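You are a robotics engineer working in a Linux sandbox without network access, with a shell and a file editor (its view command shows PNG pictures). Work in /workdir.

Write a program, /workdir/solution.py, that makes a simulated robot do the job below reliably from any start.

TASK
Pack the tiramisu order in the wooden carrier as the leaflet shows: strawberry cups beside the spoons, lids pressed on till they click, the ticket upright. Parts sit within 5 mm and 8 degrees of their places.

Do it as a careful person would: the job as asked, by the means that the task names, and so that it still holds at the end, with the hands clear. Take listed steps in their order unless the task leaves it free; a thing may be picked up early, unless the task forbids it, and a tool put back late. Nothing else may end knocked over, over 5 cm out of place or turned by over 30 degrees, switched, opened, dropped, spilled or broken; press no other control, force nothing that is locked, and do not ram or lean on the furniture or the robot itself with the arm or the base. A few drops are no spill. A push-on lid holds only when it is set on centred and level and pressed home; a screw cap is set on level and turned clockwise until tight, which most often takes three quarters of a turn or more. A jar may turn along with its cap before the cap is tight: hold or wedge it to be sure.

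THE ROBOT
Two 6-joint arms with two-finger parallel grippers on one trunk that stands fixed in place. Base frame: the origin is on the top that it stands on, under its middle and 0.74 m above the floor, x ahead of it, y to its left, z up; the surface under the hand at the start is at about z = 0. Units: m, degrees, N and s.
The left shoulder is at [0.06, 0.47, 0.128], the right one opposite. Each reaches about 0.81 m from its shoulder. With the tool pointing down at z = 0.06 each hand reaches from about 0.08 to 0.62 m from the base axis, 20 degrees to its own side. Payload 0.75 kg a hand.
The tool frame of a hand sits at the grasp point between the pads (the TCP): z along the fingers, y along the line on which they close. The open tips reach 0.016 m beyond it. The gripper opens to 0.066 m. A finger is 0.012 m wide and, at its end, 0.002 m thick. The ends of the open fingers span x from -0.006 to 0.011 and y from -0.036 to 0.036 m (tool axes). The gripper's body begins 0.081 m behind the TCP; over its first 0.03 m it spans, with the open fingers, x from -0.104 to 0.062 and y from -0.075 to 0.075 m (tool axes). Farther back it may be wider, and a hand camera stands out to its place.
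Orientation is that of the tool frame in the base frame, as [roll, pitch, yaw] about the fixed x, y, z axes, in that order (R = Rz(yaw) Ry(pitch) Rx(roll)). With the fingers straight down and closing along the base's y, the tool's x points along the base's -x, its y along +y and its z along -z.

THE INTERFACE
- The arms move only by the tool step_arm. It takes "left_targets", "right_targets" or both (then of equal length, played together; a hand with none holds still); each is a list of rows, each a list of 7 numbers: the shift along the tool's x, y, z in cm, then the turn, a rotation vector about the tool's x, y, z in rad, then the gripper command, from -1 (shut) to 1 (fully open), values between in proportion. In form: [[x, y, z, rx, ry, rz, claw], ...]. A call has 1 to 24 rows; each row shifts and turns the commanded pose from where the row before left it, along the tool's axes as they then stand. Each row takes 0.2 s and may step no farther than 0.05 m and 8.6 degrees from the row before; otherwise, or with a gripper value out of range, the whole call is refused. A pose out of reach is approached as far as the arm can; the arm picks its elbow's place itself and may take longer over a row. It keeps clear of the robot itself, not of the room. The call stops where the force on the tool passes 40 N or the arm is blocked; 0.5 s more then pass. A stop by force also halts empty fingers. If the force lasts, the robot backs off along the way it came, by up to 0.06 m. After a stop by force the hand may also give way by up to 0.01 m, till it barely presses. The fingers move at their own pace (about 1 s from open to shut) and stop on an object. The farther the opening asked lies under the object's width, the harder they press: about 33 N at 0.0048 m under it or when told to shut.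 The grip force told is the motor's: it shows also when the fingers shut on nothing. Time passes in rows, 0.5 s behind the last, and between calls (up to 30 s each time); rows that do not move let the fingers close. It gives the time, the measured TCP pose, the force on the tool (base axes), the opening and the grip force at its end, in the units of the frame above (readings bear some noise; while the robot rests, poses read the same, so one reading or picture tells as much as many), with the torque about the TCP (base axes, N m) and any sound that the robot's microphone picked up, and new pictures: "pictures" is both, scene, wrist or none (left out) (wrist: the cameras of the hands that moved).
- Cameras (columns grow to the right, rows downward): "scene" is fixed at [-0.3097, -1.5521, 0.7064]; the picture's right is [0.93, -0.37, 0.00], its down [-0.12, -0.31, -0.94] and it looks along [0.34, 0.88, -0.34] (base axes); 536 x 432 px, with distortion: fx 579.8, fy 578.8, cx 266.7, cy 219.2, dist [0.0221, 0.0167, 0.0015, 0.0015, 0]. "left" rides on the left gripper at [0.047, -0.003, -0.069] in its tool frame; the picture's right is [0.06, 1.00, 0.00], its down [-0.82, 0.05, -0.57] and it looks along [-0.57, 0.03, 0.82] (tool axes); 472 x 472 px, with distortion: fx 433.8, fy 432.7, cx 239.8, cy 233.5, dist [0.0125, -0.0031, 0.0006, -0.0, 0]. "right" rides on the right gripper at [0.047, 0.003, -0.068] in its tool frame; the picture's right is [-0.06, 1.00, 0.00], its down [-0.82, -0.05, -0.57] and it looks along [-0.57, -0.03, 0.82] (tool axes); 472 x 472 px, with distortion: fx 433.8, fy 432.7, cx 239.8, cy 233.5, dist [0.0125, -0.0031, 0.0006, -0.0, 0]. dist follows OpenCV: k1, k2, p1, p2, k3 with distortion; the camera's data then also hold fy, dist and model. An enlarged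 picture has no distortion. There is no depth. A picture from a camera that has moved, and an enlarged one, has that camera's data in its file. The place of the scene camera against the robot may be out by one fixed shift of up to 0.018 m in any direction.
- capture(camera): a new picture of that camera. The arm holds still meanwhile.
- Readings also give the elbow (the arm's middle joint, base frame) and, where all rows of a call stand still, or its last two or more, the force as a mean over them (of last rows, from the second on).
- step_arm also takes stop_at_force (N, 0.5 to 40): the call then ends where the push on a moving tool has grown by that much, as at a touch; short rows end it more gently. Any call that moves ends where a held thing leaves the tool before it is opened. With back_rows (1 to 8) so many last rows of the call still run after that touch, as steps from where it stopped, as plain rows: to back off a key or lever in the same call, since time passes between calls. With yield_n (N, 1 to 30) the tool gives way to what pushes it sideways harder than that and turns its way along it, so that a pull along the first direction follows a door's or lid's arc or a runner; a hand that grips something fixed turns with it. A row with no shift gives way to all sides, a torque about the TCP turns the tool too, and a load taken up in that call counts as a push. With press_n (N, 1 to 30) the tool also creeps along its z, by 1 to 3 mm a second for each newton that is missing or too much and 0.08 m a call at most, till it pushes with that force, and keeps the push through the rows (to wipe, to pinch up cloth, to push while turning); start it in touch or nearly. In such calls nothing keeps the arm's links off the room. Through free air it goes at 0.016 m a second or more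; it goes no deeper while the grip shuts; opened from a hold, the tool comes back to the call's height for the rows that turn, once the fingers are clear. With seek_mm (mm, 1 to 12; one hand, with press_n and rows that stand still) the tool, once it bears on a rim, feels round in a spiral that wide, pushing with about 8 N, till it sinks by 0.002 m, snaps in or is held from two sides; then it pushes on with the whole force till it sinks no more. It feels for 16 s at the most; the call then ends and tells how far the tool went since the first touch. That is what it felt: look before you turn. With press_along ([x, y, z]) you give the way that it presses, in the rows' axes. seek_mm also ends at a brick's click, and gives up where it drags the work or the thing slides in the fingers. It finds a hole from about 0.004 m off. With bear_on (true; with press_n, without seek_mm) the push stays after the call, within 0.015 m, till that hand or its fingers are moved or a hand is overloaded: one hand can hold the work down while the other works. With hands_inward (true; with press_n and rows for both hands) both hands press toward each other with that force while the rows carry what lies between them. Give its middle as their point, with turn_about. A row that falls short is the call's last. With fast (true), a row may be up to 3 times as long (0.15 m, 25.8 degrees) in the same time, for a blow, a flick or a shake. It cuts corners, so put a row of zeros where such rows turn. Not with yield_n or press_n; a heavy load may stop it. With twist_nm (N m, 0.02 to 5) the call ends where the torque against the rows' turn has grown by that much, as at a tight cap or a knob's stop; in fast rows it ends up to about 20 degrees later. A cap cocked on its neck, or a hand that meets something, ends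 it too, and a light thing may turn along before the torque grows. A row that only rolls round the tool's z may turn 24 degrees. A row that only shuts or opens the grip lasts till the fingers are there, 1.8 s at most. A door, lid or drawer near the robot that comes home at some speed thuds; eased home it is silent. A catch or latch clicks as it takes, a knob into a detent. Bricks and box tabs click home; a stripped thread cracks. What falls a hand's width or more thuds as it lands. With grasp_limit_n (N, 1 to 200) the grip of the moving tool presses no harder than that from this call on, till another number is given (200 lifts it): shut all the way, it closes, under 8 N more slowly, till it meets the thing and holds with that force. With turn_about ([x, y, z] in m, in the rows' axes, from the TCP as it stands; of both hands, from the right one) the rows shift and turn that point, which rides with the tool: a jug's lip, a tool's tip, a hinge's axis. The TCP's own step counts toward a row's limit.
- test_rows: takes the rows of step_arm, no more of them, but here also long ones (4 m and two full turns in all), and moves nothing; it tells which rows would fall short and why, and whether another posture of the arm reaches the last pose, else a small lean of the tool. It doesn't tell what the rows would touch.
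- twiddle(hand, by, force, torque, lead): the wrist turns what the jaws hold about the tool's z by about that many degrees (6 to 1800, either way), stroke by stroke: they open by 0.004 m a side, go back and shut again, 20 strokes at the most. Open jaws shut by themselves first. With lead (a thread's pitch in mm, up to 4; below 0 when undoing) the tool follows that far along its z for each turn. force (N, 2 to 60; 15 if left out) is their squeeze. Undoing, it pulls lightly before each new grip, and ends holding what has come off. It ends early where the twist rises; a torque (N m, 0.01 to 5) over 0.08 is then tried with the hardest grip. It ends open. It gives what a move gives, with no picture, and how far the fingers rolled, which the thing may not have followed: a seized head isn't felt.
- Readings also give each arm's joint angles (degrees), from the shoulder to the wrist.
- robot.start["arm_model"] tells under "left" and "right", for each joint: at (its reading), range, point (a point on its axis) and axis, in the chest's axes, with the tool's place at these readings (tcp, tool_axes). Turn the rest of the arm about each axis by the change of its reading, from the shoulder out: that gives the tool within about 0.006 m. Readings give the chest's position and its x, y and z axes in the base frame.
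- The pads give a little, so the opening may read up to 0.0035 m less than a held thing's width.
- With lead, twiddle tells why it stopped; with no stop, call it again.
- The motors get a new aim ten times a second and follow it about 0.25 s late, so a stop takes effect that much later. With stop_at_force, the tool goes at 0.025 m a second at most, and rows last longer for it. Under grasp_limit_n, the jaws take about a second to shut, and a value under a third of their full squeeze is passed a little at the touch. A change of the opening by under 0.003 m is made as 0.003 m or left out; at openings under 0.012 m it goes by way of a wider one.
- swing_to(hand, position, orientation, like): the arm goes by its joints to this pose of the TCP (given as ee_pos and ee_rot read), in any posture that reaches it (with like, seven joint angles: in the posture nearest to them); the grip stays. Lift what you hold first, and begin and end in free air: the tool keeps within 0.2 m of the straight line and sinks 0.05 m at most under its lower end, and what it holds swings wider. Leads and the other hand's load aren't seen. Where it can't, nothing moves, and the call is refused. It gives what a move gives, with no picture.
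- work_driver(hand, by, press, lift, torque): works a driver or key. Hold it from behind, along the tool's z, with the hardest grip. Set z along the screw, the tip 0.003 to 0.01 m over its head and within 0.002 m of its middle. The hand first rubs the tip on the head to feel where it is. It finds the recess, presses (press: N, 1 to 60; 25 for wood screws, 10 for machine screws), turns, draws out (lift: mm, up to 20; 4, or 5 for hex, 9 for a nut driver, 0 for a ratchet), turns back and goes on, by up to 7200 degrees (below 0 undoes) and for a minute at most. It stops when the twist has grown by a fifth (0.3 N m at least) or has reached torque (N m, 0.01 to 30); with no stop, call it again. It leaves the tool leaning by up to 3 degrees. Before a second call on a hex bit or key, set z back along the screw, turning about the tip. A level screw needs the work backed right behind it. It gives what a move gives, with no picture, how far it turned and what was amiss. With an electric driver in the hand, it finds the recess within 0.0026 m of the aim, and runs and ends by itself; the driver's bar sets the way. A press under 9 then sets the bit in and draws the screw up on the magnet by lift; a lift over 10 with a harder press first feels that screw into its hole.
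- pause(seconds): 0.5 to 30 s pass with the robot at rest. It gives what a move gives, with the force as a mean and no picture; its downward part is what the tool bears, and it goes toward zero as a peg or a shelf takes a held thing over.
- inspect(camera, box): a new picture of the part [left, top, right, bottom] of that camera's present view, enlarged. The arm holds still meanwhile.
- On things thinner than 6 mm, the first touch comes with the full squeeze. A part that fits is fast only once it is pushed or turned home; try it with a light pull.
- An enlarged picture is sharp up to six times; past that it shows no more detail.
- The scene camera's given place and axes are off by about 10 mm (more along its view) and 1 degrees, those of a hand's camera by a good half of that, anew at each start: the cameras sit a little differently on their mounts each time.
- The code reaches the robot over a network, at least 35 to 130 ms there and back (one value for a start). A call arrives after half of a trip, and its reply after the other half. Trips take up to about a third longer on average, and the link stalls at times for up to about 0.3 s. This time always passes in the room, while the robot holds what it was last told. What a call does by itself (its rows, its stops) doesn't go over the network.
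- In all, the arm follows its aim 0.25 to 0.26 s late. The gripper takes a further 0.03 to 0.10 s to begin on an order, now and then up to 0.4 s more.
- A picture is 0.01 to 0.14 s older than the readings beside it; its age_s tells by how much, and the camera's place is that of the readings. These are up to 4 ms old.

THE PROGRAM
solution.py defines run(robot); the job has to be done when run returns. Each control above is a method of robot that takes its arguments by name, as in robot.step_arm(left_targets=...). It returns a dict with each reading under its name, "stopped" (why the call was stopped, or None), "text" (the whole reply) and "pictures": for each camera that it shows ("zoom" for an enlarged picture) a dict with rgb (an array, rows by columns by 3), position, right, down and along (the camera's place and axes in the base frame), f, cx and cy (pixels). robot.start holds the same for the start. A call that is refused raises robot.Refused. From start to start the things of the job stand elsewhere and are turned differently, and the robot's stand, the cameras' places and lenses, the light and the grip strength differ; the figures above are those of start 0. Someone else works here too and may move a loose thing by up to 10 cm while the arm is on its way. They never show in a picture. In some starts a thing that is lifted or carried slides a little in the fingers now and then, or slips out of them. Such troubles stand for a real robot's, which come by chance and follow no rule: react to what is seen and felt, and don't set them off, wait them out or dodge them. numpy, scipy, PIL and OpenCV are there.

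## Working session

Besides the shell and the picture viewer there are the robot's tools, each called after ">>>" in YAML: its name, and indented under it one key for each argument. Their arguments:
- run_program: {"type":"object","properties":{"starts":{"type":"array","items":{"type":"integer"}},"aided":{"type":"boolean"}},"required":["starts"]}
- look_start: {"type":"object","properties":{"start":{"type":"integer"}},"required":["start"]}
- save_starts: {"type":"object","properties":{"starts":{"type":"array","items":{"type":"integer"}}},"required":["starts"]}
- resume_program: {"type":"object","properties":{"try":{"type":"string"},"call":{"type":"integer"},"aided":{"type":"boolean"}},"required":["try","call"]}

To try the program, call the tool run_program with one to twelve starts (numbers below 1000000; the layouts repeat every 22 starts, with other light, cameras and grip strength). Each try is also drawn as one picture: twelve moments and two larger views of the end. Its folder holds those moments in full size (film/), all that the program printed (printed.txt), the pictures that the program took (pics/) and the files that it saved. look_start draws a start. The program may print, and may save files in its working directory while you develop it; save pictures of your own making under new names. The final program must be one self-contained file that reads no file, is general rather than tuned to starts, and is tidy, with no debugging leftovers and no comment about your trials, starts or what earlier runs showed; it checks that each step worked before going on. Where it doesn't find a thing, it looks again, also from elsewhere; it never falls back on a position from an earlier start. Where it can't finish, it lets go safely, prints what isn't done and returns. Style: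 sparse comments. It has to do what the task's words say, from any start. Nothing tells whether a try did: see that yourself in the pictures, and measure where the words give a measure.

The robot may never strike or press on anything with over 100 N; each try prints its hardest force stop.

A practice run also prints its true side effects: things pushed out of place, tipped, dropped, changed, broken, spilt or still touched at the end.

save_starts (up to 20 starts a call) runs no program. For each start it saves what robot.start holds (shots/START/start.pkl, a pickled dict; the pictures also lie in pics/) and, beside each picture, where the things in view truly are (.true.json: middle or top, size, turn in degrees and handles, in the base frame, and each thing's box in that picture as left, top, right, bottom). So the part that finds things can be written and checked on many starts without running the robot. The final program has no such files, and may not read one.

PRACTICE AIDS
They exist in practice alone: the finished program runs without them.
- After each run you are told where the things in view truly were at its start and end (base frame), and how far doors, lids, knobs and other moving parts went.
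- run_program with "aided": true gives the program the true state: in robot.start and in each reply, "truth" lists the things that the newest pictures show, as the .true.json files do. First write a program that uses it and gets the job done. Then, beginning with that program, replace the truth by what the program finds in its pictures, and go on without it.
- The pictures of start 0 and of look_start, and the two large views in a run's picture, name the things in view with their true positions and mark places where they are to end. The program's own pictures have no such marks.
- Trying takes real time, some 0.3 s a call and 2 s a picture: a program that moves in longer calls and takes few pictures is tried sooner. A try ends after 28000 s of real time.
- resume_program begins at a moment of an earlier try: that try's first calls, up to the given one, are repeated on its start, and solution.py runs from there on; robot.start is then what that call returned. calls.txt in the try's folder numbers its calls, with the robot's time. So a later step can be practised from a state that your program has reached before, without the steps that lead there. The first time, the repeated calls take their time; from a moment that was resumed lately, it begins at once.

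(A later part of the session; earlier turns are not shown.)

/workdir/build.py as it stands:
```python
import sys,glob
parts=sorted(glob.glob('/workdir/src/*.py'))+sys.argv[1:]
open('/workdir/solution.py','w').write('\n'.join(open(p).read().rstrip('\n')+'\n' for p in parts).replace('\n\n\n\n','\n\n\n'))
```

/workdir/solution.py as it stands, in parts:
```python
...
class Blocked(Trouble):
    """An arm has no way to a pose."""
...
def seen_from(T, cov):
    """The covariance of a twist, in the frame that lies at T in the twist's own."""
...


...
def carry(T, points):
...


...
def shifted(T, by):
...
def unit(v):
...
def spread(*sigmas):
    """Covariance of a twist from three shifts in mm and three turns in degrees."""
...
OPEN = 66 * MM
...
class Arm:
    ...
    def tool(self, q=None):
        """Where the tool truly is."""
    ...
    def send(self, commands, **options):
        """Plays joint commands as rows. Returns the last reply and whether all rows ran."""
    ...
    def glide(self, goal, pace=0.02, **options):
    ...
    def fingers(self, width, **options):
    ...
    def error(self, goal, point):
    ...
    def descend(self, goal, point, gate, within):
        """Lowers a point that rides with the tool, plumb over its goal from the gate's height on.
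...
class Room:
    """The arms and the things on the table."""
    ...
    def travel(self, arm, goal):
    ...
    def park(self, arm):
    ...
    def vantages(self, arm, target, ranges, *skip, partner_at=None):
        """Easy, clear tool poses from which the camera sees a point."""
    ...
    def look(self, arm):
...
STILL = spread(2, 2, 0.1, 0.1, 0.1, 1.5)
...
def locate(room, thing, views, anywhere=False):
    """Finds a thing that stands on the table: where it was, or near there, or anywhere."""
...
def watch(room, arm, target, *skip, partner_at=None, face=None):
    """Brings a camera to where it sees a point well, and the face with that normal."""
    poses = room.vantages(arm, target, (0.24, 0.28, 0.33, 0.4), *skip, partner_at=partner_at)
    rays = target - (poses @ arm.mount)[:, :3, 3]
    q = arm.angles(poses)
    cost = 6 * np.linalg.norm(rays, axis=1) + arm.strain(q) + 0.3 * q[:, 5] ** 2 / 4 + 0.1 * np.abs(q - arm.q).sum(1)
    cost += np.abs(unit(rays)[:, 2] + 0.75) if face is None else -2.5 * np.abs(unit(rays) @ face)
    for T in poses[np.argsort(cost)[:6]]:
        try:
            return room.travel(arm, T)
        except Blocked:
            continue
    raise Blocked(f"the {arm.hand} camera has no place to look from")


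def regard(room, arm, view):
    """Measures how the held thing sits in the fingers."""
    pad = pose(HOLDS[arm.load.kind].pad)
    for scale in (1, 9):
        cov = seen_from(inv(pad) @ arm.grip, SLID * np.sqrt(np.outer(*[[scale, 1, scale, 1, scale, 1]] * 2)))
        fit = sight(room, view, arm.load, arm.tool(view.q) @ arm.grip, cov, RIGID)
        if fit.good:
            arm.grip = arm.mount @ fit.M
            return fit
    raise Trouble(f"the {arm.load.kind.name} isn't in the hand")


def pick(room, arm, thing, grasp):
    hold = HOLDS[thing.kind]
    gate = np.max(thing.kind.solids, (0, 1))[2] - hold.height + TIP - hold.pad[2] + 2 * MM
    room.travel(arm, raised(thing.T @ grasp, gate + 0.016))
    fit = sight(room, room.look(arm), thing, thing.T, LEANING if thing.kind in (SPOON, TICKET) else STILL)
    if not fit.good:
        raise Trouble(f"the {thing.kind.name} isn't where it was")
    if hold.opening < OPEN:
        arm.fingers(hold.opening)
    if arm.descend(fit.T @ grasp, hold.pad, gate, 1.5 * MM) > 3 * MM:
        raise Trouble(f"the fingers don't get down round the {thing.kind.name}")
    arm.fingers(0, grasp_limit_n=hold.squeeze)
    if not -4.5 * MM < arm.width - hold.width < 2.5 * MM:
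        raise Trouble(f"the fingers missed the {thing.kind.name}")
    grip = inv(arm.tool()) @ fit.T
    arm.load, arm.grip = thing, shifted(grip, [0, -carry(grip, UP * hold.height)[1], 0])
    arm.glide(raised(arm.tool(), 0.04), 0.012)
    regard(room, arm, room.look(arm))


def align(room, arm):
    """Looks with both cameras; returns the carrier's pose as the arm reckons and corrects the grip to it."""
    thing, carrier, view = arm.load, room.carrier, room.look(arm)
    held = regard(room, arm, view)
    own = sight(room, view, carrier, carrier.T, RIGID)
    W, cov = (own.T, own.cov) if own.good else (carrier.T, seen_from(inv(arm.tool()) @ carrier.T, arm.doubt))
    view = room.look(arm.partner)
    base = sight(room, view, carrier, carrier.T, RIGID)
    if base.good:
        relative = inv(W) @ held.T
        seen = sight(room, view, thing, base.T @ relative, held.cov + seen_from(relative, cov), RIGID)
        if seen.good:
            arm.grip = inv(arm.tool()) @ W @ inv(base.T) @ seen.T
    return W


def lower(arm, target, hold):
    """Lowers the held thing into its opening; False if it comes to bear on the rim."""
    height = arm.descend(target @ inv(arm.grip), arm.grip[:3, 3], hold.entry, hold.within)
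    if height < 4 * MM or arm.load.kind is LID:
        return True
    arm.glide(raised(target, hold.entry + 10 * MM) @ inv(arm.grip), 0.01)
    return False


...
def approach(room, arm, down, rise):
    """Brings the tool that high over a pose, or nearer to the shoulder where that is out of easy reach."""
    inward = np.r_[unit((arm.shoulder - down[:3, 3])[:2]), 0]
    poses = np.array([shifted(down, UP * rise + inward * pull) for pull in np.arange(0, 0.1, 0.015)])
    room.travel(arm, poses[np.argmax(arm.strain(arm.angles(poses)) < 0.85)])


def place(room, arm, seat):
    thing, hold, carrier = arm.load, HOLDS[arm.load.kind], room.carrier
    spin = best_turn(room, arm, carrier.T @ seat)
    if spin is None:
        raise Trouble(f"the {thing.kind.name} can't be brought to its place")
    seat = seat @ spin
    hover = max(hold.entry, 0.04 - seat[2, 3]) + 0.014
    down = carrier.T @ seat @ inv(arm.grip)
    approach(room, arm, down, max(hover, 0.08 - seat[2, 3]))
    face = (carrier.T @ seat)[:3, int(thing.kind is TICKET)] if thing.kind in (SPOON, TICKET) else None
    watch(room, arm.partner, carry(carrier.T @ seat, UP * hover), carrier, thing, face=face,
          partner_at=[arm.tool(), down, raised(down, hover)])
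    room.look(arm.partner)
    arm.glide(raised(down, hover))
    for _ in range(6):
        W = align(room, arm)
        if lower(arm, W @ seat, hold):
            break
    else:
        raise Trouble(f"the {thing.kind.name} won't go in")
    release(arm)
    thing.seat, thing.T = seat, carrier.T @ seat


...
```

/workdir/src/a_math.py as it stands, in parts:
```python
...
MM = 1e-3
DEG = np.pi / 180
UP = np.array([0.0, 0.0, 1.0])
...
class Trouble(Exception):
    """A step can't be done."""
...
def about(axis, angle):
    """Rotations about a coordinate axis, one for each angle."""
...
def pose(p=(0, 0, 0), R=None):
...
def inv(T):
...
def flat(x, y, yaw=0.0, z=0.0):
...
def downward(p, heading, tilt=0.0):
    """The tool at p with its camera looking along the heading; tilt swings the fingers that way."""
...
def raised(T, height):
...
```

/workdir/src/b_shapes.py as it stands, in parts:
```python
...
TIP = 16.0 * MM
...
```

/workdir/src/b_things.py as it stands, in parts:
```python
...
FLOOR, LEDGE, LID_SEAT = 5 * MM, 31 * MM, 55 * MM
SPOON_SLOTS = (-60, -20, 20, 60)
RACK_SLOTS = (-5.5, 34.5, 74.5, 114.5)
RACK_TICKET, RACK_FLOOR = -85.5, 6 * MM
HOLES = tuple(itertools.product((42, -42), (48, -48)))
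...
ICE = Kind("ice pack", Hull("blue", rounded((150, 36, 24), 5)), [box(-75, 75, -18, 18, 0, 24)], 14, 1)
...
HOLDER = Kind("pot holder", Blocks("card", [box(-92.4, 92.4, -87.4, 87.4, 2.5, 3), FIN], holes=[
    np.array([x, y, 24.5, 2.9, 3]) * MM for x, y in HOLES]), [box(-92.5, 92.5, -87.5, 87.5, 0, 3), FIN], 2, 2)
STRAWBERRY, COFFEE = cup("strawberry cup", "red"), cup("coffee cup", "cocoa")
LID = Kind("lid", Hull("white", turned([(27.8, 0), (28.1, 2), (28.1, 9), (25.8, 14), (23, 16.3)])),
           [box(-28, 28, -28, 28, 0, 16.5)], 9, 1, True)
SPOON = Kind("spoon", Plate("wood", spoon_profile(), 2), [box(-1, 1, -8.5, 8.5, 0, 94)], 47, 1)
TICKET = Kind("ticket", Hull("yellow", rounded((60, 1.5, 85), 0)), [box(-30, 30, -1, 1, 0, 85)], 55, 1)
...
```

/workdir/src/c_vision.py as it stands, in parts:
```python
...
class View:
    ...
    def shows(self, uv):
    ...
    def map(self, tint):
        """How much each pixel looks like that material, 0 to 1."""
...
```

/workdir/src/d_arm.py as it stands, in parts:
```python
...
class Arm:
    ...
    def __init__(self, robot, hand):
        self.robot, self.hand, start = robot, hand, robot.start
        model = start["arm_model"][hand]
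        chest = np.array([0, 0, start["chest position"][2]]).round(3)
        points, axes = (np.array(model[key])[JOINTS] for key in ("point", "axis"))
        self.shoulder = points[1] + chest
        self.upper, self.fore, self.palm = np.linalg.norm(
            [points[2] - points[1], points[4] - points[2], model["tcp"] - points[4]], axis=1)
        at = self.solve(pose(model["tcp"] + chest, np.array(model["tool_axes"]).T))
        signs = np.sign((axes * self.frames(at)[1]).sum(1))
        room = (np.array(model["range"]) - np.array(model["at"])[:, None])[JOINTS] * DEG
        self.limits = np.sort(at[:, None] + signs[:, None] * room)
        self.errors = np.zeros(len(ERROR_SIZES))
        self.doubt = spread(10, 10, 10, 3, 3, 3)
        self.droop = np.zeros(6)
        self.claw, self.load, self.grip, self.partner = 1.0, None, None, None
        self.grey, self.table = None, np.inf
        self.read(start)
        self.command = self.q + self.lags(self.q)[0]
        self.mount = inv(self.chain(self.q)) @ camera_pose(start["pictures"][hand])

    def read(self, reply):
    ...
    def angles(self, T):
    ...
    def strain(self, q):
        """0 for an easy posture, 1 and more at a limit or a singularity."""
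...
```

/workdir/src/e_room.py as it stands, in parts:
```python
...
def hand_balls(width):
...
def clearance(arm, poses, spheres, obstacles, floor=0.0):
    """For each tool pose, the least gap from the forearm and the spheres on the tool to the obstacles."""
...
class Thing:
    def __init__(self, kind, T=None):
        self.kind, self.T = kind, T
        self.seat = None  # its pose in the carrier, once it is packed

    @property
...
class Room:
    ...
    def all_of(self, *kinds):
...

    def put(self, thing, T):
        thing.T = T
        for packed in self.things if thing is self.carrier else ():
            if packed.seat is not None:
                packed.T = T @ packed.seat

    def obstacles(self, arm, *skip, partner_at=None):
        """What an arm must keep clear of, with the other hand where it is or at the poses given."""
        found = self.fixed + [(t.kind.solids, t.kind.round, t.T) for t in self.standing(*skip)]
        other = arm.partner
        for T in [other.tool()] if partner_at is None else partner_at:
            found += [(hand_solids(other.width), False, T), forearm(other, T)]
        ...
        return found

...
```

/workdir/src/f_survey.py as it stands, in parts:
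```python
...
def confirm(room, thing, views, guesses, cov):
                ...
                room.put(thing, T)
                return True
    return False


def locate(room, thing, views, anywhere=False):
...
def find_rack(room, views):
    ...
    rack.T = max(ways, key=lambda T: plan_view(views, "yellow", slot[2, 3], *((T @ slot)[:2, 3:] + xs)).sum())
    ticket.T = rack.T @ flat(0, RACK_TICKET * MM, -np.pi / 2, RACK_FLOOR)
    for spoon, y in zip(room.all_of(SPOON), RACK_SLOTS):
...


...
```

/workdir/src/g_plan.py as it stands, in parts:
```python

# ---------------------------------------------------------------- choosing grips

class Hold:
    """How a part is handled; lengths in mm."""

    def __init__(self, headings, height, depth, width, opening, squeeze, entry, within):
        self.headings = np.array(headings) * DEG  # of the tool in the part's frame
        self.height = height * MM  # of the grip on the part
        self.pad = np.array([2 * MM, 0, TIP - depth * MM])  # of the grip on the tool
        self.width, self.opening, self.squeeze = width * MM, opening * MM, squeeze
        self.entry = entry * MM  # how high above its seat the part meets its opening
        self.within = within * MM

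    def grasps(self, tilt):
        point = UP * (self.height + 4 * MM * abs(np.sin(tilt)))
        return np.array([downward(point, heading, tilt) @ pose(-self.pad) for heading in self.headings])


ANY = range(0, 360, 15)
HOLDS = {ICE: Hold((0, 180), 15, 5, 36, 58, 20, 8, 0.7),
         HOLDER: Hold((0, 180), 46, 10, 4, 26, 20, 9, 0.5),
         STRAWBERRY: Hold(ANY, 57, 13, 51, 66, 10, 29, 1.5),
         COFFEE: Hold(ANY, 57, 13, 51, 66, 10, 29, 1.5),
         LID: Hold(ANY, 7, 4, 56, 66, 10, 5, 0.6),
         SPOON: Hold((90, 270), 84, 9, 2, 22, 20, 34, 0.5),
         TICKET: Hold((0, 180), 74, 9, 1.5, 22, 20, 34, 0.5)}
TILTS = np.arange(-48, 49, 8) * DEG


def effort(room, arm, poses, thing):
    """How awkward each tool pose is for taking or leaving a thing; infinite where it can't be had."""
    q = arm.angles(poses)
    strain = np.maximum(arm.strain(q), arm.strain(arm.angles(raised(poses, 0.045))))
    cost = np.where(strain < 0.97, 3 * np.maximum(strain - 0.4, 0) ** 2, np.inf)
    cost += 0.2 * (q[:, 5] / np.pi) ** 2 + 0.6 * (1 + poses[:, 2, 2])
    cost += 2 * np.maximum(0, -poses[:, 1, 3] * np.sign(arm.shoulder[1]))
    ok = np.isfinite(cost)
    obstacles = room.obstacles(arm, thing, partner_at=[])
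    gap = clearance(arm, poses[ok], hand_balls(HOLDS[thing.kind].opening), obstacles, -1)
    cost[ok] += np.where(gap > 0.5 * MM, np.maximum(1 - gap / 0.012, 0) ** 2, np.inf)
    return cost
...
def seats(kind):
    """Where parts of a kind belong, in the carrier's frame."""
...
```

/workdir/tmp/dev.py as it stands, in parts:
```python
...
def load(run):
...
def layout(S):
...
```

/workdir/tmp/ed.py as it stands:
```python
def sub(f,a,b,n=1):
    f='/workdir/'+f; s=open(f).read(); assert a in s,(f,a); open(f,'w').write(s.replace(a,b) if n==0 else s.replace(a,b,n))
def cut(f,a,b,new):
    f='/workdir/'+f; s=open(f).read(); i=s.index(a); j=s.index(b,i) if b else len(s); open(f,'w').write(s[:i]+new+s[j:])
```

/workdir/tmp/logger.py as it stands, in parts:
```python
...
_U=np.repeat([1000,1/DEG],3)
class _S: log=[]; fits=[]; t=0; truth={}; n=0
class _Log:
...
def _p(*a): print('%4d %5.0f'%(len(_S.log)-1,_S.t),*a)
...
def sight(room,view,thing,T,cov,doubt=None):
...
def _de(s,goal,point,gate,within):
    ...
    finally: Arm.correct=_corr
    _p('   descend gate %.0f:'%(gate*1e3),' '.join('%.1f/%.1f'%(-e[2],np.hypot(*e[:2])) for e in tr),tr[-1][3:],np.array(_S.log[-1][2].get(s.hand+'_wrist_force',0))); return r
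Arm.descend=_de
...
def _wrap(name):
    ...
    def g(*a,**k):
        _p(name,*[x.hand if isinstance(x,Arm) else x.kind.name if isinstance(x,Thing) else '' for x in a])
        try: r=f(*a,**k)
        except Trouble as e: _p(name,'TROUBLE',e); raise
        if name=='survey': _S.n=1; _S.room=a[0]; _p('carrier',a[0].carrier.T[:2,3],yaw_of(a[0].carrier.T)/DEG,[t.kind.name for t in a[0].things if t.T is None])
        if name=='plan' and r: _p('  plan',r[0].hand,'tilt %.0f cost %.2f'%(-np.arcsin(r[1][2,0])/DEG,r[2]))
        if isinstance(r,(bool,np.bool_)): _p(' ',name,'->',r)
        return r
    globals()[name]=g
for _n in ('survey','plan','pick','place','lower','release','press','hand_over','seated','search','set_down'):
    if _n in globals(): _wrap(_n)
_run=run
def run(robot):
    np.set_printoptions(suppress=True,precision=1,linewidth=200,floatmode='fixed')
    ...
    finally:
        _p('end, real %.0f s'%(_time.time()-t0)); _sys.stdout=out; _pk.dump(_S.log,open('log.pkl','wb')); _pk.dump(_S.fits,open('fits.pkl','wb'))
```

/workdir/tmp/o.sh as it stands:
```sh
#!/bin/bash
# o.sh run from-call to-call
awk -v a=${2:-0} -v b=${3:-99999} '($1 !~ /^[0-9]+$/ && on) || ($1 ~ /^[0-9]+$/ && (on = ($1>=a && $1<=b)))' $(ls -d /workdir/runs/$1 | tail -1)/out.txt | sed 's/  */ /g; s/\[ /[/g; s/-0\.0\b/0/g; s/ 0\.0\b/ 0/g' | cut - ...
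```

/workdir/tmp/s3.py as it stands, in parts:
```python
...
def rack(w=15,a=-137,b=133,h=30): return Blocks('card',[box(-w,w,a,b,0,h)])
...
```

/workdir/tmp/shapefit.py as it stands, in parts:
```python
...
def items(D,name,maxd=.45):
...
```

```bash
cd /workdir && cat > tmp/t23.py <<'EOF'
exec(open('/workdir/tmp/dev.py').read())
L=pickle.load(open('/workdir/runs/017_start0/log.pkl','rb'))
for i,(n,k,r) in enumerate(L):
    tr=r.get('truth')
    if tr and r['pictures'] and 160<i<225:
        s=[str(np.round(t['centre'][:2],3)) for t in (tr['things'] if isinstance(tr,dict) else tr) if 'straw' in t['name']]
        if s: print(i,*s,end='; ')
print()
R=layout(17); C=R.carrier.T
for kind in (ICE,HOLDER,STRAWBERRY,COFFEE,LID,SPOON):
    for t,s in zip(R.all_of(kind),seats(kind)): t.T=C@s
t=R.all_of(TICKET)[0]; h=HOLDS[TICKET]; a=R.left
for tilt in np.arange(0,65,8):
    g=h.grasps(tilt*DEG); A=t.T@g; B=C@seats(TICKET)[0]@g
    print(tilt,effort(R,a,A,t),a.strain(a.angles(A)),clearance(a,A,hand_balls(.022),R.obstacles(a,t,partner_at=[]),-1)*1e3,effort(R,a,B,t),a.strain(a.angles(B)),clearance(a,B,hand_balls(.022),R.obstacles(a,t,partner_at=[]),-1)*1e3,(a.angles(B)/DEG).round()[:,2:].ravel())
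EOF
python3 tmp/t23.py; W=150 bash tmp/o.sh 017_start0 160 225 | grep -v "descend" | head -40
```

```text
161 [ 0.24 -0.12] [ 0.34 -0.21]; 163 [ 0.24 -0.12] [ 0.34 -0.21]; 176 [ 0.24 -0.12] [ 0.33 -0.21]; 179 [ 0.24 -0.12] [0.37 0.02]; 181 [ 0.24 -0.12] [0.37 0.02]; 182 [ 0.24 -0.12] [0.37 0.02]; 197 [ 0.24 -0.12] [0.37 0.02]; 198 [ 0.24 -0.12] [0.37 0.02]; 201 [ 0.24 -0.12] [0.37 0.02]; 203 [ 0.24 -0.12] [0.37 0.02]; 215 [ 0.24 -0.12] [0.37 0.02]; 218 [0.28 0.02] [0.37 0.02]; 220 [0.27 0.02] [0.37 0.02]; 221 [0.27 0.02] [0.37 0.02]; 
0 [0.02 0.1 ] [0.17 0.13] [39.78 35.63] [inf inf] [1.47 1.47] [20.23 20.23] [   0.   -0.  103.   46.    0.    0.  103. -134.]
8 [0.03 0.31] [0.   0.38] [39.66 30.16] [inf inf] [1.47 1.47] [21.32 21.32] [   0.   -6.   98.   47.    0.    6.  109. -134.]
16 [0.05  inf] [0.  0.7] [39.72 26.5 ] [inf inf] [1.47 1.47] [18.26 20.48] [   0.  -12.   93.   48.    0.   12.  114. -133.]
24 [0.08  inf] [0.   1.27] [39.96 20.42] [inf inf] [1.47 1.47] [11.29 19.1 ] [   0.  -19.   88.   50.    0.   18.  118. -132.]
32 [0.13  inf] [0.   1.47] [40.   16.43] [inf inf] [1.47 1.47] [ 5.54 17.55] [   0.  -26.   83.   53.    0.   24.  123. -131.]
40 [0.19  inf] [0.   1.47] [40.    8.24] [inf inf] [0.73 1.47] [-1.28 10.26] [  25.  -35.   67.   63.    0.   31.  127. -128.]
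48 [0.26  inf] [0.   1.57] [40.    4.56] [inf inf] [0.42 1.78] [-6.85  2.21] [  36.  -46.   60.   74.    0.   38.  131. -125.]
56 [0.34  inf] [0.   1.81] [40.   -5.64] [inf inf] [0.21 2.09] [-13.86 -12.78] [  43.  -58.   56.   85.    0.   45.  135. -121.]
64 [0.42  inf] [0.09 2.02] [31.76 -8.33] [inf inf] [0.07 2.35] [-18.23 -13.24] [  48.  -71.   56.   96.    0.   54.  138. -117.]
 161 240 fit#158 r strawb OK 0.82 69 [0.4 0.6 -0.5 -0.1 0.1 0] tru [0.8 2.3 -0.5] y148 t0
 161 240 plan right tilt 16 cost 0.13
 161 240 pick right strawberry cup 
 163 242 fit#159 r strawb OK 0.98 59 [-0.4 -0.9 0.1 0 0 0] tru [0.4 1.4 0.1] y148 t0
 174 254 shut 47.9 F 8.1
 176 256 fit#160 r strawb OK 0.77 48 [1.5 1.7 -1.4 0.9 -0.5 0] tru [2.2 2.7 -1.6] y148 t0
 181 265 fit#161 r strawb OK 0.73 46 [0.4 0.3 -0.4 0.2 -0.1 0] tru [1.4 1.0 -1.1] y147 t1
 181 265 fit#162 r carrie OK 1.00 23 [1.1 -0.2 0.2 0 -0.1 0] tru [-1.5 1.6 0.2] y1 t0
 182 265 fit#163 l carrie OK 0.84 297 [0.1 -0.2 0.2 0.1 0 0] tru [-1.5 2.5 0.2] y1 t0
 182 265 fit#164 l strawb OK 0.84 38 [-0.4 -0.2 0.6 -0.2 0.3 0] tru [1.0 1.9 -0.4] y147 t1
 194 278 lower -> True
 197 281 fit#165 r strawb OK 0.86 54 [0.2 -1.2 -0.4 0 0 0] tru [-0.7 1.2 -0.4] y148 t0
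 198 281 fit#166 l strawb OK 0.94 51 [-0.2 -0.3 -0.6 0 0.1 0] tru [-0.3 2.0 -0.6] y148 t0
 201 288 fit#167 r strawb OK 0.82 69 [0.5 1.2 -0.5 0 0.1 0] tru [0.7 2.0 -0.5] y-66 t0
 201 288 plan right tilt 0 cost 0.05
 201 288 pick right strawberry cup 
 203 291 fit#168 r strawb OK 0.93 83 [-0.8 -0.5 0.3 0.1 0 0] tru [-0.1 1.5 0.3] y-66 t0
 213 302 shut 47.5 F 8.1
 215 304 fit#169 r strawb OK 0.93 62 [1.2 1.9 -1.3 1.4 -0.6 0] tru [0.3 2.4 -0.6] y-66 t0
 220 313 fit#170 r strawb OK 0.71 48 [-0.2 0.3 0 0.3 0.2 0] tru [0.4 2.0 -1.0] y-66 t2
 220 313 fit#171 r carrie OK 1.00 104 [0.9 0.2 -0.2 -0.1 -0.1 0] tru [-1.1 1.8 -0.1] y1 t0
 221 313 fit#172 l carrie OK 1.00 224 [0.1 0.8 1.0 0 0 0] tru [-0.6 2.6 1.0] y1 t0
 221 313 fit#173 l strawb BAD 0.36 13 [-0.1 -0.1 0.5 -0.1 0.2 0] tru [0.7 2.8 0.6] y-66 t2
```

```bash
cd /workdir && cat > tmp/mv.py <<'EOF'
import pickle,sys,glob,numpy as np
L=pickle.load(open(sorted(glob.glob('/workdir/runs/'+sys.argv[1]))[-1]+'/log.pkl','rb')); seen=[]
for i,(n,k,r) in enumerate(L):
    tr=r.get('truth')
    if tr and r['pictures']:
        for t in (tr['things'] if isinstance(tr,dict) else tr):
            c=np.array(t['centre']); key=t['name']
            if not any(k==key and np.linalg.norm(c-p)<.008 for k,p in seen):
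                seen.append((key,c))
                if i>35: print(i,key[:8],(c*1e3).round(),end='; ')
EOF
python3 tmp/mv.py 017_start0; echo; python3 tmp/mv.py 016_start0; echo; cat runs/017_start0/printed.txt | cut -c1-300 | tail -8; tail -3 runs/017_start0/calls.txt | cut -c1-200
```

```text
65 ice pack [248. 537.  50.]; 69 ice pack [325.  58.  89.]; 71 ice pack [323.  62.  66.]; 95 ice pack [324.  58.  17.]; 115 card pot [279. 311.  68.]; 118 card pot [324.  59. 108.]; 120 card pot [323.  58.  81.]; 156 card pot [325.  59.  60.]; 176 strawber [ 334. -210.   69.]; 179 strawber [369.  19. 112.]; 181 strawber [369.  17.  83.]; 197 strawber [371.  17.  35.]; 215 strawber [ 240. -120.   69.]; 218 strawber [275.  16. 110.]; 220 strawber [274.  17.  84.]; 235 strawber [274.  16.  35.]; 254 coffee t [ 344. -116.   70.]; 257 coffee t [377. 103. 108.]; 259 coffee t [373. 104.  81.]; 275 coffee t [373. 101.  35.]; 297 coffee t [164. -16.  68.]; 300 coffee t [274. 101. 113.]; 302 coffee t [273. 102.  84.]; 317 coffee t [273. 101.  35.]; 340 domed li [ 444. -149.   47.]; 344 domed li [ 466. -165.    8.]; 
65 ice pack [248. 536.  51.]; 69 ice pack [325.  59.  63.]; 83 ice pack [324.  59.  17.]; 104 card pot [279. 311.  68.]; 107 card pot [324.  60.  82.]; 121 card pot [324.  59.  60.]; 141 strawber [ 335. -213.   70.]; 144 strawber [372.  19.  80.]; 157 strawber [370.  16.  35.]; 176 strawber [ 238. -121.   70.]; 179 strawber [273.  18.  81.]; 195 strawber [273.  15.  35.]; 214 coffee t [ 345. -115.   66.]; 
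olution.py", line 1472, in g
    try: r=f(*a,**k)
           ~^^^^^^^^
  File "solution.py", line 1367, in place
    thing, hold, carrier = arm.load, HOLDS[arm.load.kind], room.carrier
                                           ^^^^^^^^^^^^^
AttributeError: 'NoneType' object has no attribute 'kind'

346 478.4 s capture
347 479.2 s step_arm
348 481.0 s step_arm
```

```bash
cd /workdir && sed -i 's/if i>35: print/if i>int(sys.argv[2]) and c[2]<.06: print/' tmp/mv.py && python3 tmp/mv.py 017_start0 -1 | cut -c1-900; echo; W=120 bash tmp/o.sh 017_start0 276 298 | grep -v descend | head -20
```

```text
0 wooden d [331.  49.  20.]; 0 ice pack [249. 537.  12.]; 0 card pot [279. 310.  29.]; 0 coffee t [163. -15.  30.]; 0 strawber [ 238. -121.   30.]; 0 coffee t [ 345. -115.   30.]; 0 strawber [ 335. -212.   30.]; 0 wooden d [502. 465.  53.]; 0 wooden d [502. 425.  53.]; 0 wooden d [497. 385.  53.]; 0 wooden d [502. 345.  53.]; 0 order ti [501. 265.  49.]; 0 domed li [ 193. -303.    8.]; 0 domed li [ 433. -426.    8.]; 0 domed li [ 444. -147.    8.]; 0 domed li [ 469. -259.    8.]; 65 ice pack [248. 537.  50.]; 95 ice pack [324.  58.  17.]; 197 strawber [371.  17.  35.]; 235 strawber [274.  16.  35.]; 275 coffee t [373. 101.  35.]; 317 coffee t [273. 101.  35.]; 340 domed li [ 444. -149.   47.]; 344 domed li [ 466. -165.    8.]; 

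 276 383 fit#184 r coffee OK 0.89 70 [-0.8 2.4 0.2 0 0.1 -0.1] tru [-0.9 3.5 0.2] y39 t0
 279 391 fit#185 r coffee OK 0.92 76 [0.4 0.2 -0.2 -0.1 0 0] tru [-0.7 2.8 -0.2] y-14 t0
 279 391 plan left tilt 0 cost 0.03
 280 395 pick left coffee cup 
 282 400 fit#186 l coffee OK 0.94 83 [-0.6 -1.1 0.2 0.1 0 0] tru [-1.2 1.7 0.2] y-14 t0
 295 414 shut 47.7 F 9.6
 297 416 fit#187 l coffee OK 0.98 62 [0.9 -3.0 -1.9 -1.5 -0.3 0] tru [-0.4 -0.5 -1.5] y-14 t0
```

```bash
cd /workdir && for r in 014 015 016; do python3 tmp/mv.py ${r}_start0 -1 | tr ';' '\n' | grep -E "straw|coffee|lid" | tr '\n' ';' | cut -c1-600; echo; done; python3 - <<'EOF'
import json,glob
for f in glob.glob('/workdir/shots/0/pics/*.true.json'):
    print([(t['name'][:6],t['centre'][:2]) for t in json.load(open(f))['things'] if 'cup' in t['name']])
EOF
```

```text
 0 coffee t [163. -15.  30.]; 0 strawber [ 238. -121.   30.]; 0 coffee t [ 345. -115.   30.]; 0 strawber [ 335. -212.   30.]; 150 strawber [370.  18.  35.]; 155 strawber [ 169. -112.   30.];


 0 coffee t [163. -15.  30.]; 0 strawber [ 238. -121.   30.]; 0 coffee t [ 345. -115.   30.]; 0 strawber [ 335. -212.   30.]; 157 strawber [370.  16.  35.]; 195 strawber [273.  15.  35.];

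[('coffee', [0.163, -0.015]), ('strawb', [0.238, -0.121]), ('coffee', [0.345, -0.115]), ('strawb', [0.335, -0.212])]
[('coffee', [0.163, -0.015]), ('strawb', [0.238, -0.121]), ('coffee', [0.345, -0.115]), ('strawb', [0.335, -0.212])]
[('coffee', [0.163, -0.015]), ('strawb', [0.238, -0.121]), ('coffee', [0.345, -0.115]), ('strawb', [0.335, -0.212])]
```

```bash
cd /workdir && python3 - <<'EOF'
exec(open('tmp/ed.py').read())
# things stand on the table or sit in another thing
sub('src/e_room.py','''    def __init__(self, kind, T=None):
        self.kind, self.T = kind, T
        self.seat = None  # its pose in the carrier, once it is packed
''','''    def __init__(self, kind):
        self.kind, self.T = kind, None
        self.base, self.seat = None, None  # the rack or carrier that it sits in, and its pose there
''')
cut('src/e_room.py','''    def put(self''','''    def obstacles''','''    def put(self, thing, T, base=None):
        thing.T, thing.base, thing.seat = T, base, base and inv(base.T) @ T
        for other in self.things:
            if other.base is thing:
                other.T = T @ other.seat

''')
sub('src/d_arm.py','self.claw, self.load, self.grip, self.partner = 1.0, None, None, None','''self.claw, self.partner = 1.0, None
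        self.load, self.hold, self.grip = None, None, None''')
cut('src/f_survey.py','''    ticket.T = rack.T @''','''    return True


def understand''','''    for thing, y in zip([ticket] + room.all_of(SPOON), (RACK_TICKET,) + RACK_SLOTS):
        room.put(thing, rack.T @ flat(0, y * MM, -np.pi / 2, RACK_FLOOR), rack)
''')
open('src/g_plan.py','w').write('''
# ---------------------------------------------------------------- choosing grips

class Hold:
    """A way to take a part; lengths in mm."""

    def __init__(self, headings, height, depth, width, opening, squeeze, back=0, cost=0.0):
        self.headings = np.array(headings) * DEG  # of the tool in the part's frame
        self.height, self.back = height * MM, back * MM  # of the grip on the part
        self.pad = np.array([2 * MM, 0, TIP - depth * MM])  # of the grip on the tool
        self.width, self.opening, self.squeeze, self.cost = width * MM, opening * MM, squeeze, cost
        self.turns = pose(np.zeros((len(headings), 3)), about(2, self.headings - self.headings[0]))

    def grasps(self, tilt):
        point = about(2, self.headings[0]) @ [-self.back, 0, self.height + 4 * MM * abs(np.sin(tilt))]
        return self.turns @ downward(point, self.headings[0], tilt) @ pose(-self.pad)


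ANY = range(0, 360, 15)
CUP_HOLD = Hold(ANY, 57, 13, 51, 66, 10)
HOLDS = {ICE: [Hold((0, 180), 15, 5, 36, 58, 20)], HOLDER: [Hold((0, 180), 46, 10, 4, 26, 20)],
         STRAWBERRY: [CUP_HOLD], COFFEE: [CUP_HOLD], LID: [Hold(ANY, 7, 4, 56, 66, 10)],
         SPOON: [Hold((90, 270), 84, 9, 2, 22, 20), Hold((0, 180), 82, 7, 17, 36, 15, cost=0.8)],
         TICKET: [Hold((0, 180), 74, 9, 1.5, 22, 20), Hold((0, 180), 74, 9, 1.5, 22, 20, back=20, cost=0.3)]}
# how high over its seat a part meets its opening, and how well centred it must be there (mm)
ENTRY = {ICE: (8, 0.7), HOLDER: (9, 0.5), STRAWBERRY: (29, 1.5), COFFEE: (29, 1.5), LID: (5, 0.6),
         SPOON: (34, 0.5), TICKET: (34, 0.5)}
TILTS = np.arange(-48, 49, 8) * DEG


def effort(room, arm, poses, thing, opening):
    """How awkward each tool pose is for taking or leaving a thing; infinite where it can't be had."""
    q = arm.angles(poses)
    strain = np.maximum(arm.strain(q), arm.strain(arm.angles(raised(poses, 0.045))))
    cost = np.where(strain < 0.97, 3 * np.maximum(strain - 0.4, 0) ** 2, np.inf)
    cost += 0.2 * (q[:, 5] / np.pi) ** 2 + 0.6 * (1 + poses[:, 2, 2])
    cost += 2 * np.maximum(0, -poses[:, 1, 3] * np.sign(arm.shoulder[1]))
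    ok = np.isfinite(cost)
    gap = clearance(arm, poses[ok], hand_balls(opening), room.obstacles(arm, thing, partner_at=[]), -1)
    cost[ok] += np.where(gap > 0.5 * MM, np.maximum(1 - gap / 0.012, 0) ** 2, np.inf)
    return cost


def turn_cost(kind, angle):
    """The ticket should keep its printed side the way the leaflet shows."""
    return (kind is TICKET) * 0.6 * (1 - np.cos(angle))


def plan(room, thing, source, target):
    """The cost, arm, hold and grasp of the best way to carry a thing between two poses in one go."""
    best = np.inf, None, None, None
    for arm, hold, tilt in itertools.product(room.arms, HOLDS[thing.kind], TILTS):
        grasps = hold.grasps(tilt)
        cost = hold.cost + effort(room, arm, source @ grasps, thing, hold.opening)
        if cost.min() < best[0]:
            turning = turn_cost(thing.kind, hold.headings[:, None] - hold.headings)
            cost += (effort(room, arm, target @ grasps, thing, hold.opening) + turning).min(1)
            if cost.min() < best[0]:
                best = cost.min(), arm, hold, grasps[cost.argmin()]
    return best


def best_turn(room, arm, target):
    """Of the turns in which the held thing looks the same, the easiest one at the target."""
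    thing, hold = arm.load, arm.hold
    cost = effort(room, arm, target @ hold.turns @ inv(arm.grip), thing, hold.opening)
    cost += turn_cost(thing.kind, hold.headings - hold.headings[0])
    if np.isinf(cost.min()):
        raise Trouble(f"the {thing.kind.name} can't be brought to its place")
    return hold.turns[cost.argmin()]


def seats(kind):
    """Where parts of a kind belong, in the carrier's frame."""
    holes = [flat(x * MM, y * MM, 0, FLOOR) for x, y in HOLES]
    return {ICE: [pose(UP * FLOOR)], HOLDER: [pose(UP * LEDGE)], STRAWBERRY: holes[:2], COFFEE: holes[2:],
            LID: [raised(hole, LID_SEAT) for hole in holes],
            SPOON: [flat(110.15 * MM, y * MM, 0, FLOOR) for y in SPOON_SLOTS[::-1]],
            TICKET: [flat(0, 102 * MM, 0, FLOOR)]}[kind]
''')
EOF
cat > tmp/t13.py <<'EOF'
exec(open('/workdir/tmp/dev.py').read())
for S in map(int,sys.argv[1:]) if sys.argv[1:] else range(22):
    R=layout(S); out=[]; t0=time.time(); used={}
    for th,y in zip(R.all_of(SPOON),RACK_SLOTS): th.T=R.rack.T@flat(0,y*MM,-np.pi/2,RACK_FLOOR)
    for th in R.things[3:]:
        if th.T is None: out.append('?'); continue
        k=used[th.kind]=used.get(th.kind,-1)+1; seat=seats(th.kind)[k]
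        c,a,h,g=plan(R,th,th.T,R.carrier.T@seat)
        if a is None: out.append('NONE')
        else: out.append('%s%+d%s:%.1f'%(a.hand[0],round(-np.arcsin(g[2,0])/DEG),'e'*HOLDS[th.kind].index(h),c))
        R.put(th,R.carrier.T@seat,R.carrier)
    print(S,' '.join('%-9s'%o for o in out[2:]))
EOF
python3 tmp/t13.py
```

```text
0 r+16:0.1  r+0:0.0   l+0:0.0   r+24:0.3  r+16:0.2  r+0:0.2   r+32:0.6  r+24:0.5  l+40:0.7  l+32:0.4  l+24:0.3  l+16:0.2  l+8:0.1  
1 r+8:0.1   r+32:0.6  l+8:0.1   l+32:0.4  r+8:0.2   r+32:0.6  r+24:0.3  r+40:0.8  l+0:0.0   l+0:0.0   l+0:0.0   l+0:0.0   l-32:0.3 
2 r+24:0.4  r+8:0.1   l+16:0.3  r+32:0.5  r+24:0.4  r+8:0.2   r+40:0.9  r+32:0.6  l+32:0.3  l+24:0.2  l+16:0.1  l+8:0.1   l+8:0.1  
3 r+0:0.0   r+0:0.0   r+8:0.1   r+0:0.1   r+0:0.1   r+0:0.1   r+8:0.2   ?         l+40e:1.4 l+32e:1.8 l+32e:1.8 l+32e:1.8 l+16:0.1 
4 r+0:0.1   ?         r+0:0.0   r+24:0.3  r+0:0.2   r+24:0.4  r+0:0.2   r+24:0.4  l+8:0.0   l+0:0.0   l+0:0.0   l+0:0.0   l+0:0.1  
5 r+24:0.3  ?         r+0:0.1   r+16:0.2  r+24:0.5  r+32:0.7  r+0:0.2   r+16:0.3  l+0:0.0   l+0:0.0   l+0:0.0   l+0:0.0   l+0:0.1  
6 r+16:0.2  r+8:0.1   r+0:0.0   r+0:0.0   r+16:0.3  r-16:0.3  r+8:0.2   r+0:0.1   l+0:0.0   l+0:0.0   l+0:0.0   l+16:0.0  l-8:0.1  
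7 r-32:0.4  r+8:0.1   l+16:0.3  l+24:0.3  r-32:0.5  r+8:0.3   l+32:0.5  r+32:0.7  l+16:0.1  l+8:0.1   l+0:0.0   l+0:0.0   l+0:0.0  
8 r+16:0.2  r+0:0.1   l-8:0.1   r+24:0.3  r+16:0.3  r+0:0.2   r+40:0.8  r+24:0.5  l-32:0.3  l+24:0.3  l+24:0.2  l+16:0.2  l+0:0.0  
9 r+8:0.1   r+32:0.5  r+16:0.1  r+40:0.6  r-8:0.3   r+32:0.6  r+16:0.2  r+40:0.7  l+0:0.0   l+0:0.0   l+0:0.0   l+0:0.0   l-16:0.2 
10 r+0:0.0   r+0:0.0   r+16:0.1  r+8:0.1   r+0:0.1   r+0:0.1   r+16:0.3  r+8:0.2   l+40e:1.4 l+32e:1.7 l+32e:1.7 l+24e:1.7 l+16:0.1 
11 r+24:0.3  r+8:0.1   l+16:0.3  l+32:0.5  r+16:0.4  r+8:0.2   r+40:0.8  r+24:0.6  l+24:0.2  l+16:0.1  l+8:0.1   l+0:0.1   l+0:0.0  
12 r+16:0.2  r+0:0.1   l-16:0.1  l+32:0.3  r-16:0.3  r+8:0.2   r+40:0.8  r+32:0.6  l+24:0.2  l+16:0.1  l+8:0.1   l+0:0.1   l+0:0.0  
13 l+24:0.5  r+8:0.1   l+0:0.1   r+24:0.4  r+40:0.8  r+8:0.2   r+48:1.0  r+24:0.5  l+32e:1.1 l+24e:1.5 l+24e:1.5 l+16e:1.5 l+8:0.1  
14 r-40:0.5  ?         l+0:0.1   r+32:0.5  r+24:0.5  r+8:0.1   r+40:1.4  r+32:0.6  l+32:0.4  l+24:0.3  l+16:0.2  l+8:0.1   l+16:0.1 
15 r-32:0.5  r+40:1.0  r+8:0.1   r+16:0.1  r-32:0.6  r+40:0.8  r+8:0.2   r+16:0.2  l+0:0.0   l+0:0.0   l+0:0.0   l+0:0.0   l+0:0.1  
16 l+32:0.6  r+16:0.2  l-8:0.0   l+24:0.3  r-40:0.7  r+16:0.4  r+48:1.5  r+32:0.7  l+8:0.0   l+0:0.0   l+0:0.0   l+0:0.0   l+0:0.0  
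17 r+8:0.0   r+0:0.0   r+24:0.3  r+16:0.1  r+8:0.2   r+0:0.1   r+32:0.4  r+16:0.3  NONE      l+48e:2.7 l+48e:1.9 l+40e:1.8 NONE     
18 r+0:0.0   r+0:0.0   r+8:0.1   r+0:0.1   r+0:0.1   r+0:0.1   r+16:0.2  r+0:0.2   l+40e:1.4 l+40e:1.9 l+32e:1.8 l+32e:1.8 l+24:0.2 
19 r+24:0.2  r+24:0.3  l+24:0.4  l+24:0.3  r-16:0.4  r+24:0.5  r+48:0.9  r+48:1.0  l+8:0.1   l+0:0.0   l+0:0.0   l+0:0.0   l+8:0.1  
20 ?         ?         r+8:0.1   r+0:0.1   r+0:0.0   r+0:0.0   r+8:0.2   r+0:0.2   l+32e:1.3 l+32e:1.8 l+24e:1.7 l+24e:1.7 l+16:0.1 
21 l+16:0.3  r+8:0.1   l+8:0.2   l+32:0.5  r+16:0.4  r+8:0.3   l+40:0.8  r+32:0.7  l+16:0.1  l+8:0.1   l+0:0.0   l+0:0.0   l+0:0.0  
```

```bash
cd /workdir && cat > src/h_hand.py <<'EOF'

# ---------------------------------------------------------------- handling

RIGID = spread(0.2, 0.2, 0.2, 0.05, 0.05, 0.05)
LEANING = spread(2, 2, 0.3, 2.5, 2.5, 2)
SLID = spread(3, 0.4, 3, 0.8, 4, 0.8)
FLAT = (SPOON, TICKET)


def watch(room, arm, target, *skip, partner_at=None, face=None, steep=0.75):
    """Brings a camera to where it sees a point well, and the face with that normal."""
    poses = room.vantages(arm, target, (0.24, 0.28, 0.33, 0.4), *skip, partner_at=partner_at)
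    rays = target - (poses @ arm.mount)[:, :3, 3]
    q = arm.angles(poses)
    cost = 6 * np.linalg.norm(rays, axis=1) + arm.strain(q) + 0.3 * q[:, 5] ** 2 / 4 + 0.1 * np.abs(q - arm.q).sum(1)
    cost += 2 * np.abs(unit(rays)[:, 2] + steep) if face is None else -2.5 * np.abs(unit(rays) @ face)
    for T in poses[np.argsort(cost)[:6]]:
        try:
            return room.travel(arm, T)
        except Blocked:
            continue
    raise Blocked(f"the {arm.hand} camera has no place to look from")


def regard(room, arm, view):
    """Measures how the held thing sits in the fingers."""
    pad = pose(arm.hold.pad)
    for scale in (1, 9):
        cov = seen_from(inv(pad) @ arm.grip, SLID * np.sqrt(np.outer(*[[scale, 1, scale, 1, scale, 1]] * 2)))
        if arm.load.kind is SPOON and arm.hold.width > 0.01:
            cov += spread(0, 0, 0, 0, 0, 4)
        fit = sight(room, view, arm.load, arm.tool(view.q) @ arm.grip, cov, RIGID)
        if fit.good:
            arm.grip = arm.mount @ fit.M
            return fit
    raise Trouble(f"the {arm.load.kind.name} isn't seen in the hand")


def pick(room, arm, thing, hold, grasp):
    gate = np.max(thing.kind.solids, (0, 1))[2] - hold.height + TIP - hold.pad[2] + 2 * MM
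    room.travel(arm, raised(thing.T @ grasp, gate + 0.016))
    fit = sight(room, room.look(arm), thing, thing.T, LEANING if thing.base else STILL)
    if not fit.good:
        raise Trouble(f"the {thing.kind.name} isn't where it was")
    if hold.opening < OPEN:
        arm.fingers(hold.opening)
    if arm.descend(fit.T @ grasp, hold.pad, gate, 1.5 * MM) > 3 * MM:
        raise Trouble(f"the fingers don't get down round the {thing.kind.name}")
    arm.fingers(0, grasp_limit_n=hold.squeeze)
    if not -4.5 * MM < arm.width - hold.width < 2.5 * MM:
        raise Trouble(f"the fingers missed the {thing.kind.name}")
    grip = inv(arm.tool()) @ fit.T
    arm.load, arm.hold, arm.grip = thing, hold, shifted(grip, [0, -carry(grip, UP * hold.height)[1], 0])
    arm.glide(raised(arm.tool(), 0.04), 0.012)
    regard(room, arm, room.look(arm))


def align(room, arm):
    """Looks with both cameras; returns the carrier's pose as the arm reckons and corrects the grip to it."""
    thing, carrier, view = arm.load, room.carrier, room.look(arm)
    held = regard(room, arm, view)
    own = sight(room, view, carrier, carrier.T, RIGID)
    W, cov = (own.T, own.cov) if own.good else (carrier.T, seen_from(inv(arm.tool()) @ carrier.T, arm.doubt))
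    view = room.look(arm.partner)
    base = sight(room, view, carrier, carrier.T, RIGID)
    if base.good:
        relative = inv(W) @ held.T
        seen = sight(room, view, thing, base.T @ relative, held.cov + seen_from(relative, cov), RIGID)
        if seen.good:
            arm.grip = inv(arm.tool()) @ W @ inv(base.T) @ seen.T
    return W


def lower(arm, target):
    """Lowers the held thing into its opening; False if it comes to bear on the rim."""
    entry, within = np.array(ENTRY[arm.load.kind]) * MM
    height = arm.descend(target @ inv(arm.grip), arm.grip[:3, 3], entry, within)
    if height < 4 * MM or arm.load.kind is LID:
        return True
    arm.glide(raised(target, entry + 10 * MM) @ inv(arm.grip), 0.01)
    return False


def release(arm):
    arm.load = None
    arm.fingers(arm.hold.opening)
    arm.glide(raised(arm.tool(), 0.04), 0.012)


def approach(room, arm, down, rise):
    """Brings the tool that high over a pose, or nearer to the shoulder where that is out of easy reach."""
    inward = np.r_[unit((arm.shoulder - down[:3, 3])[:2]), 0]
    poses = np.array([shifted(down, UP * rise + inward * pull) for pull in np.arange(0, 0.1, 0.015)])
    room.travel(arm, poses[np.argmax(arm.strain(arm.angles(poses)) < 0.85)])


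def place(room, arm, seat):
    thing, carrier = arm.load, room.carrier
    seat = seat @ best_turn(room, arm, carrier.T @ seat)
    hover = max(ENTRY[thing.kind][0] * MM, 0.04 - seat[2, 3]) + 0.014
    down = carrier.T @ seat @ inv(arm.grip)
    approach(room, arm, down, max(hover, 0.08 - seat[2, 3]))
    face = down[:3, 1] if thing.kind in FLAT else None
    watch(room, arm.partner, carry(carrier.T @ seat, UP * hover), carrier, thing, face=face,
          partner_at=[arm.tool(), down, raised(down, hover)])
    room.look(arm.partner)
    arm.glide(raised(down, hover))
    for _ in range(6):
        W = align(room, arm)
        if lower(arm, W @ seat):
            break
    else:
        raise Trouble(f"the {thing.kind.name} won't go in")
    room.put(thing, carrier.T @ seat, carrier)
    release(arm)


def press(room, arm, lid):
    """Presses a lid on with the shut fingertips until it clicks."""
    tip, T = np.array([2.6 * MM, 0, TIP]), arm.tool()
    goal = shifted(T, carry(lid.T, UP * 16 * MM) - carry(T, tip))
    arm.fingers(0, grasp_limit_n=10)
    arm.descend(raised(goal, -0.01), tip, 0.018, MM)
    for force in (8, 12, 16, 20, 25, 30):
        reply, _ = arm.send([arm.command] * 4, press_n=force, press_along=[float(x) for x in -arm.tool()[2, :3]])
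        print("press", force, arm.error(goal, tip) * 1e3, reply[arm.hand + "_wrist_force"], reply["text"][-300:])
        if "click" in reply["text"]:
            break
    arm.command = arm.q
    arm.glide(raised(goal, 0.04))
EOF
cat > src/i_job.py <<'EOF'

# ---------------------------------------------------------------- the job

def overview(room, thing):
    """A picture of a thing and its surroundings, from above."""
    arm = min(room.arms, key=lambda arm: np.linalg.norm(arm.shoulder - thing.middle))
    room.park(arm.partner)
    watch(room, arm, thing.middle, thing, steep=0.75 if thing.kind in FLAT else 0.9)
    return room.look(arm)


def measure(room, view, thing):
    """Measures where a thing sits in the carrier."""
    carrier = room.carrier
    base = sight(room, view, carrier, carrier.T, RIGID)
    if base.good:
        fit = sight(room, view, thing, base.T @ thing.seat, spread(2.5, 2.5, 0.3, 0.3, 0.3, 1), RIGID)
        if fit.good:
            room.put(thing, carrier.T @ inv(base.T) @ fit.T, carrier)
            return True
    return False


def pack(room, kind, seat):
    things = [thing for thing in room.all_of(kind) if thing.base is not room.carrier]
    thing = min(things, key=lambda thing: plan(room, thing, thing.T, room.carrier.T @ seat)[0])
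    if kind is LID:
        cup = min(room.all_of(STRAWBERRY, COFFEE), key=lambda cup: np.linalg.norm((cup.seat - seat)[:2, 3]))
        seat = flat(*cup.seat[:2, 3], 0, seat[2, 3])
    if kind not in FLAT:
        locate(room, thing, [overview(room, thing)])
    _, arm, hold, grasp = plan(room, thing, thing.T, room.carrier.T @ seat)
    room.park(arm.partner)
    pick(room, arm, thing, hold, grasp)
    place(room, arm, seat)
    if kind is LID:
        measure(room, room.look(arm.partner), thing)
        press(room, arm, thing)
    watch(room, arm, thing.middle, thing, room.carrier, steep=0.9)
    measure(room, room.look(arm), thing)


def run(robot):
    room = Room(robot)
    survey(room)
    for kind in (ICE, HOLDER, STRAWBERRY, COFFEE, LID, SPOON, TICKET):
        done = sum(thing.base is room.carrier for thing in room.all_of(kind))
        for seat in seats(kind)[done:]:
            pack(room, kind, seat)
EOF
python3 - <<'EOF'
exec(open('/workdir/tmp/ed.py').read())
sub('tmp/logger.py',"""        if name=='plan' and r: _p('  plan',r[0].hand,'tilt %.0f cost %.2f'%(-np.arcsin(r[1][2,0])/DEG,r[2]))
""","")
sub('tmp/logger.py',"""        _p(name,*[x.hand if isinstance(x,Arm) else x.kind.name if isinstance(x,Thing) else '' for x in a])
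""","""        _p(name,*[x.hand if isinstance(x,Arm) else x.kind.name if isinstance(x,Thing) else x.name if isinstance(x,Kind) else '' for x in a],*(['tilt %.0f w%.0f'%(-np.arcsin(a[4][2,0])/DEG,a[3].width*1e3)] if name=='pick' else []))
        if name=='pack': _S.states[len(_S.log)-1]=_state(a[0])
""")
sub('tmp/logger.py',"('survey','plan','pick',","('survey','pack','pick',")
sub('tmp/logger.py',"class _S: log=[];","class _S: states={}; log=[];")
sub('tmp/logger.py',"_run=run\n","""def _state(R):
    ix=lambda t: None if t is None else R.things.index(t)
    return _pk.dumps(dict(arms=[{k:v for k,v in vars(a).items() if k not in ('robot','partner','load','hold')} for a in R.arms],things=[{**{k:v for k,v in vars(t).items() if k not in ('kind','base')},'base':ix(t.base)} for t in R.things]))
_run=run
""")
sub('tmp/logger.py',"_pk.dump(_S.fits,open('fits.pkl','wb'))","_pk.dump(_S.fits,open('fits.pkl','wb')); _pk.dump(_S.states,open('states.pkl','wb'))")
EOF
cat > tmp/resume.py <<'EOF'
# usage: resume.py RUN CALL [extra.py]; builds a solution that goes on from the state saved at that call
import sys,pickle,glob,base64,subprocess
d=sorted(glob.glob('/workdir/runs/'+sys.argv[1]))[-1]; S=pickle.load(open(d+'/states.pkl','rb')); print(d,list(S))
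st=pickle.load(open(d+'/log.pkl','rb'))[0][2]
open('/workdir/tmp/state.py','w').write(f'''
import pickle as _pk, base64 as _b
_ST=_pk.loads(_b.b64decode({base64.b64encode(S[int(sys.argv[2])])!r})); _S0=_pk.loads(_b.b64decode({base64.b64encode(pickle.dumps({k:v for k,v in st.items() if k not in ('truth','pictures')}|{'pictures':{k:{a:b for a,b in p.items() if a!='rgb'} for k,p in st['pictures'].items()}}))!r}))
_ri=Room.__init__
def _init(R,robot):
    robot.start=dict(_S0); _ri(R,robot); _S.log[0]=('start',{{}},{{**_S0,'pictures':{{k:{{**p,'rgb':cv2.imencode('.png',np.zeros((4,4,3),np.uint8))[1]}} for k,p in _S0['pictures'].items()}}}})
    for a,s in zip(R.arms,_ST['arms']): vars(a).update(s)
    for t,s in zip(R.things,_ST['things']): vars(t).update(s); t.base=None if s['base'] is None else R.things[s['base']]
Room.__init__=_init
def survey(room): pass
''')
subprocess.run(['python3','/workdir/build.py','/workdir/tmp/state.py',*sys.argv[3:],'/workdir/tmp/logger.py'])
EOF
python3 build.py tmp/logger.py && python3 -c "import ast;ast.parse(open('/workdir/solution.py').read())" && python3 -m pyflakes solution.py 2>&1 | head
```

```text
python3.13: No module named pyflakes
```

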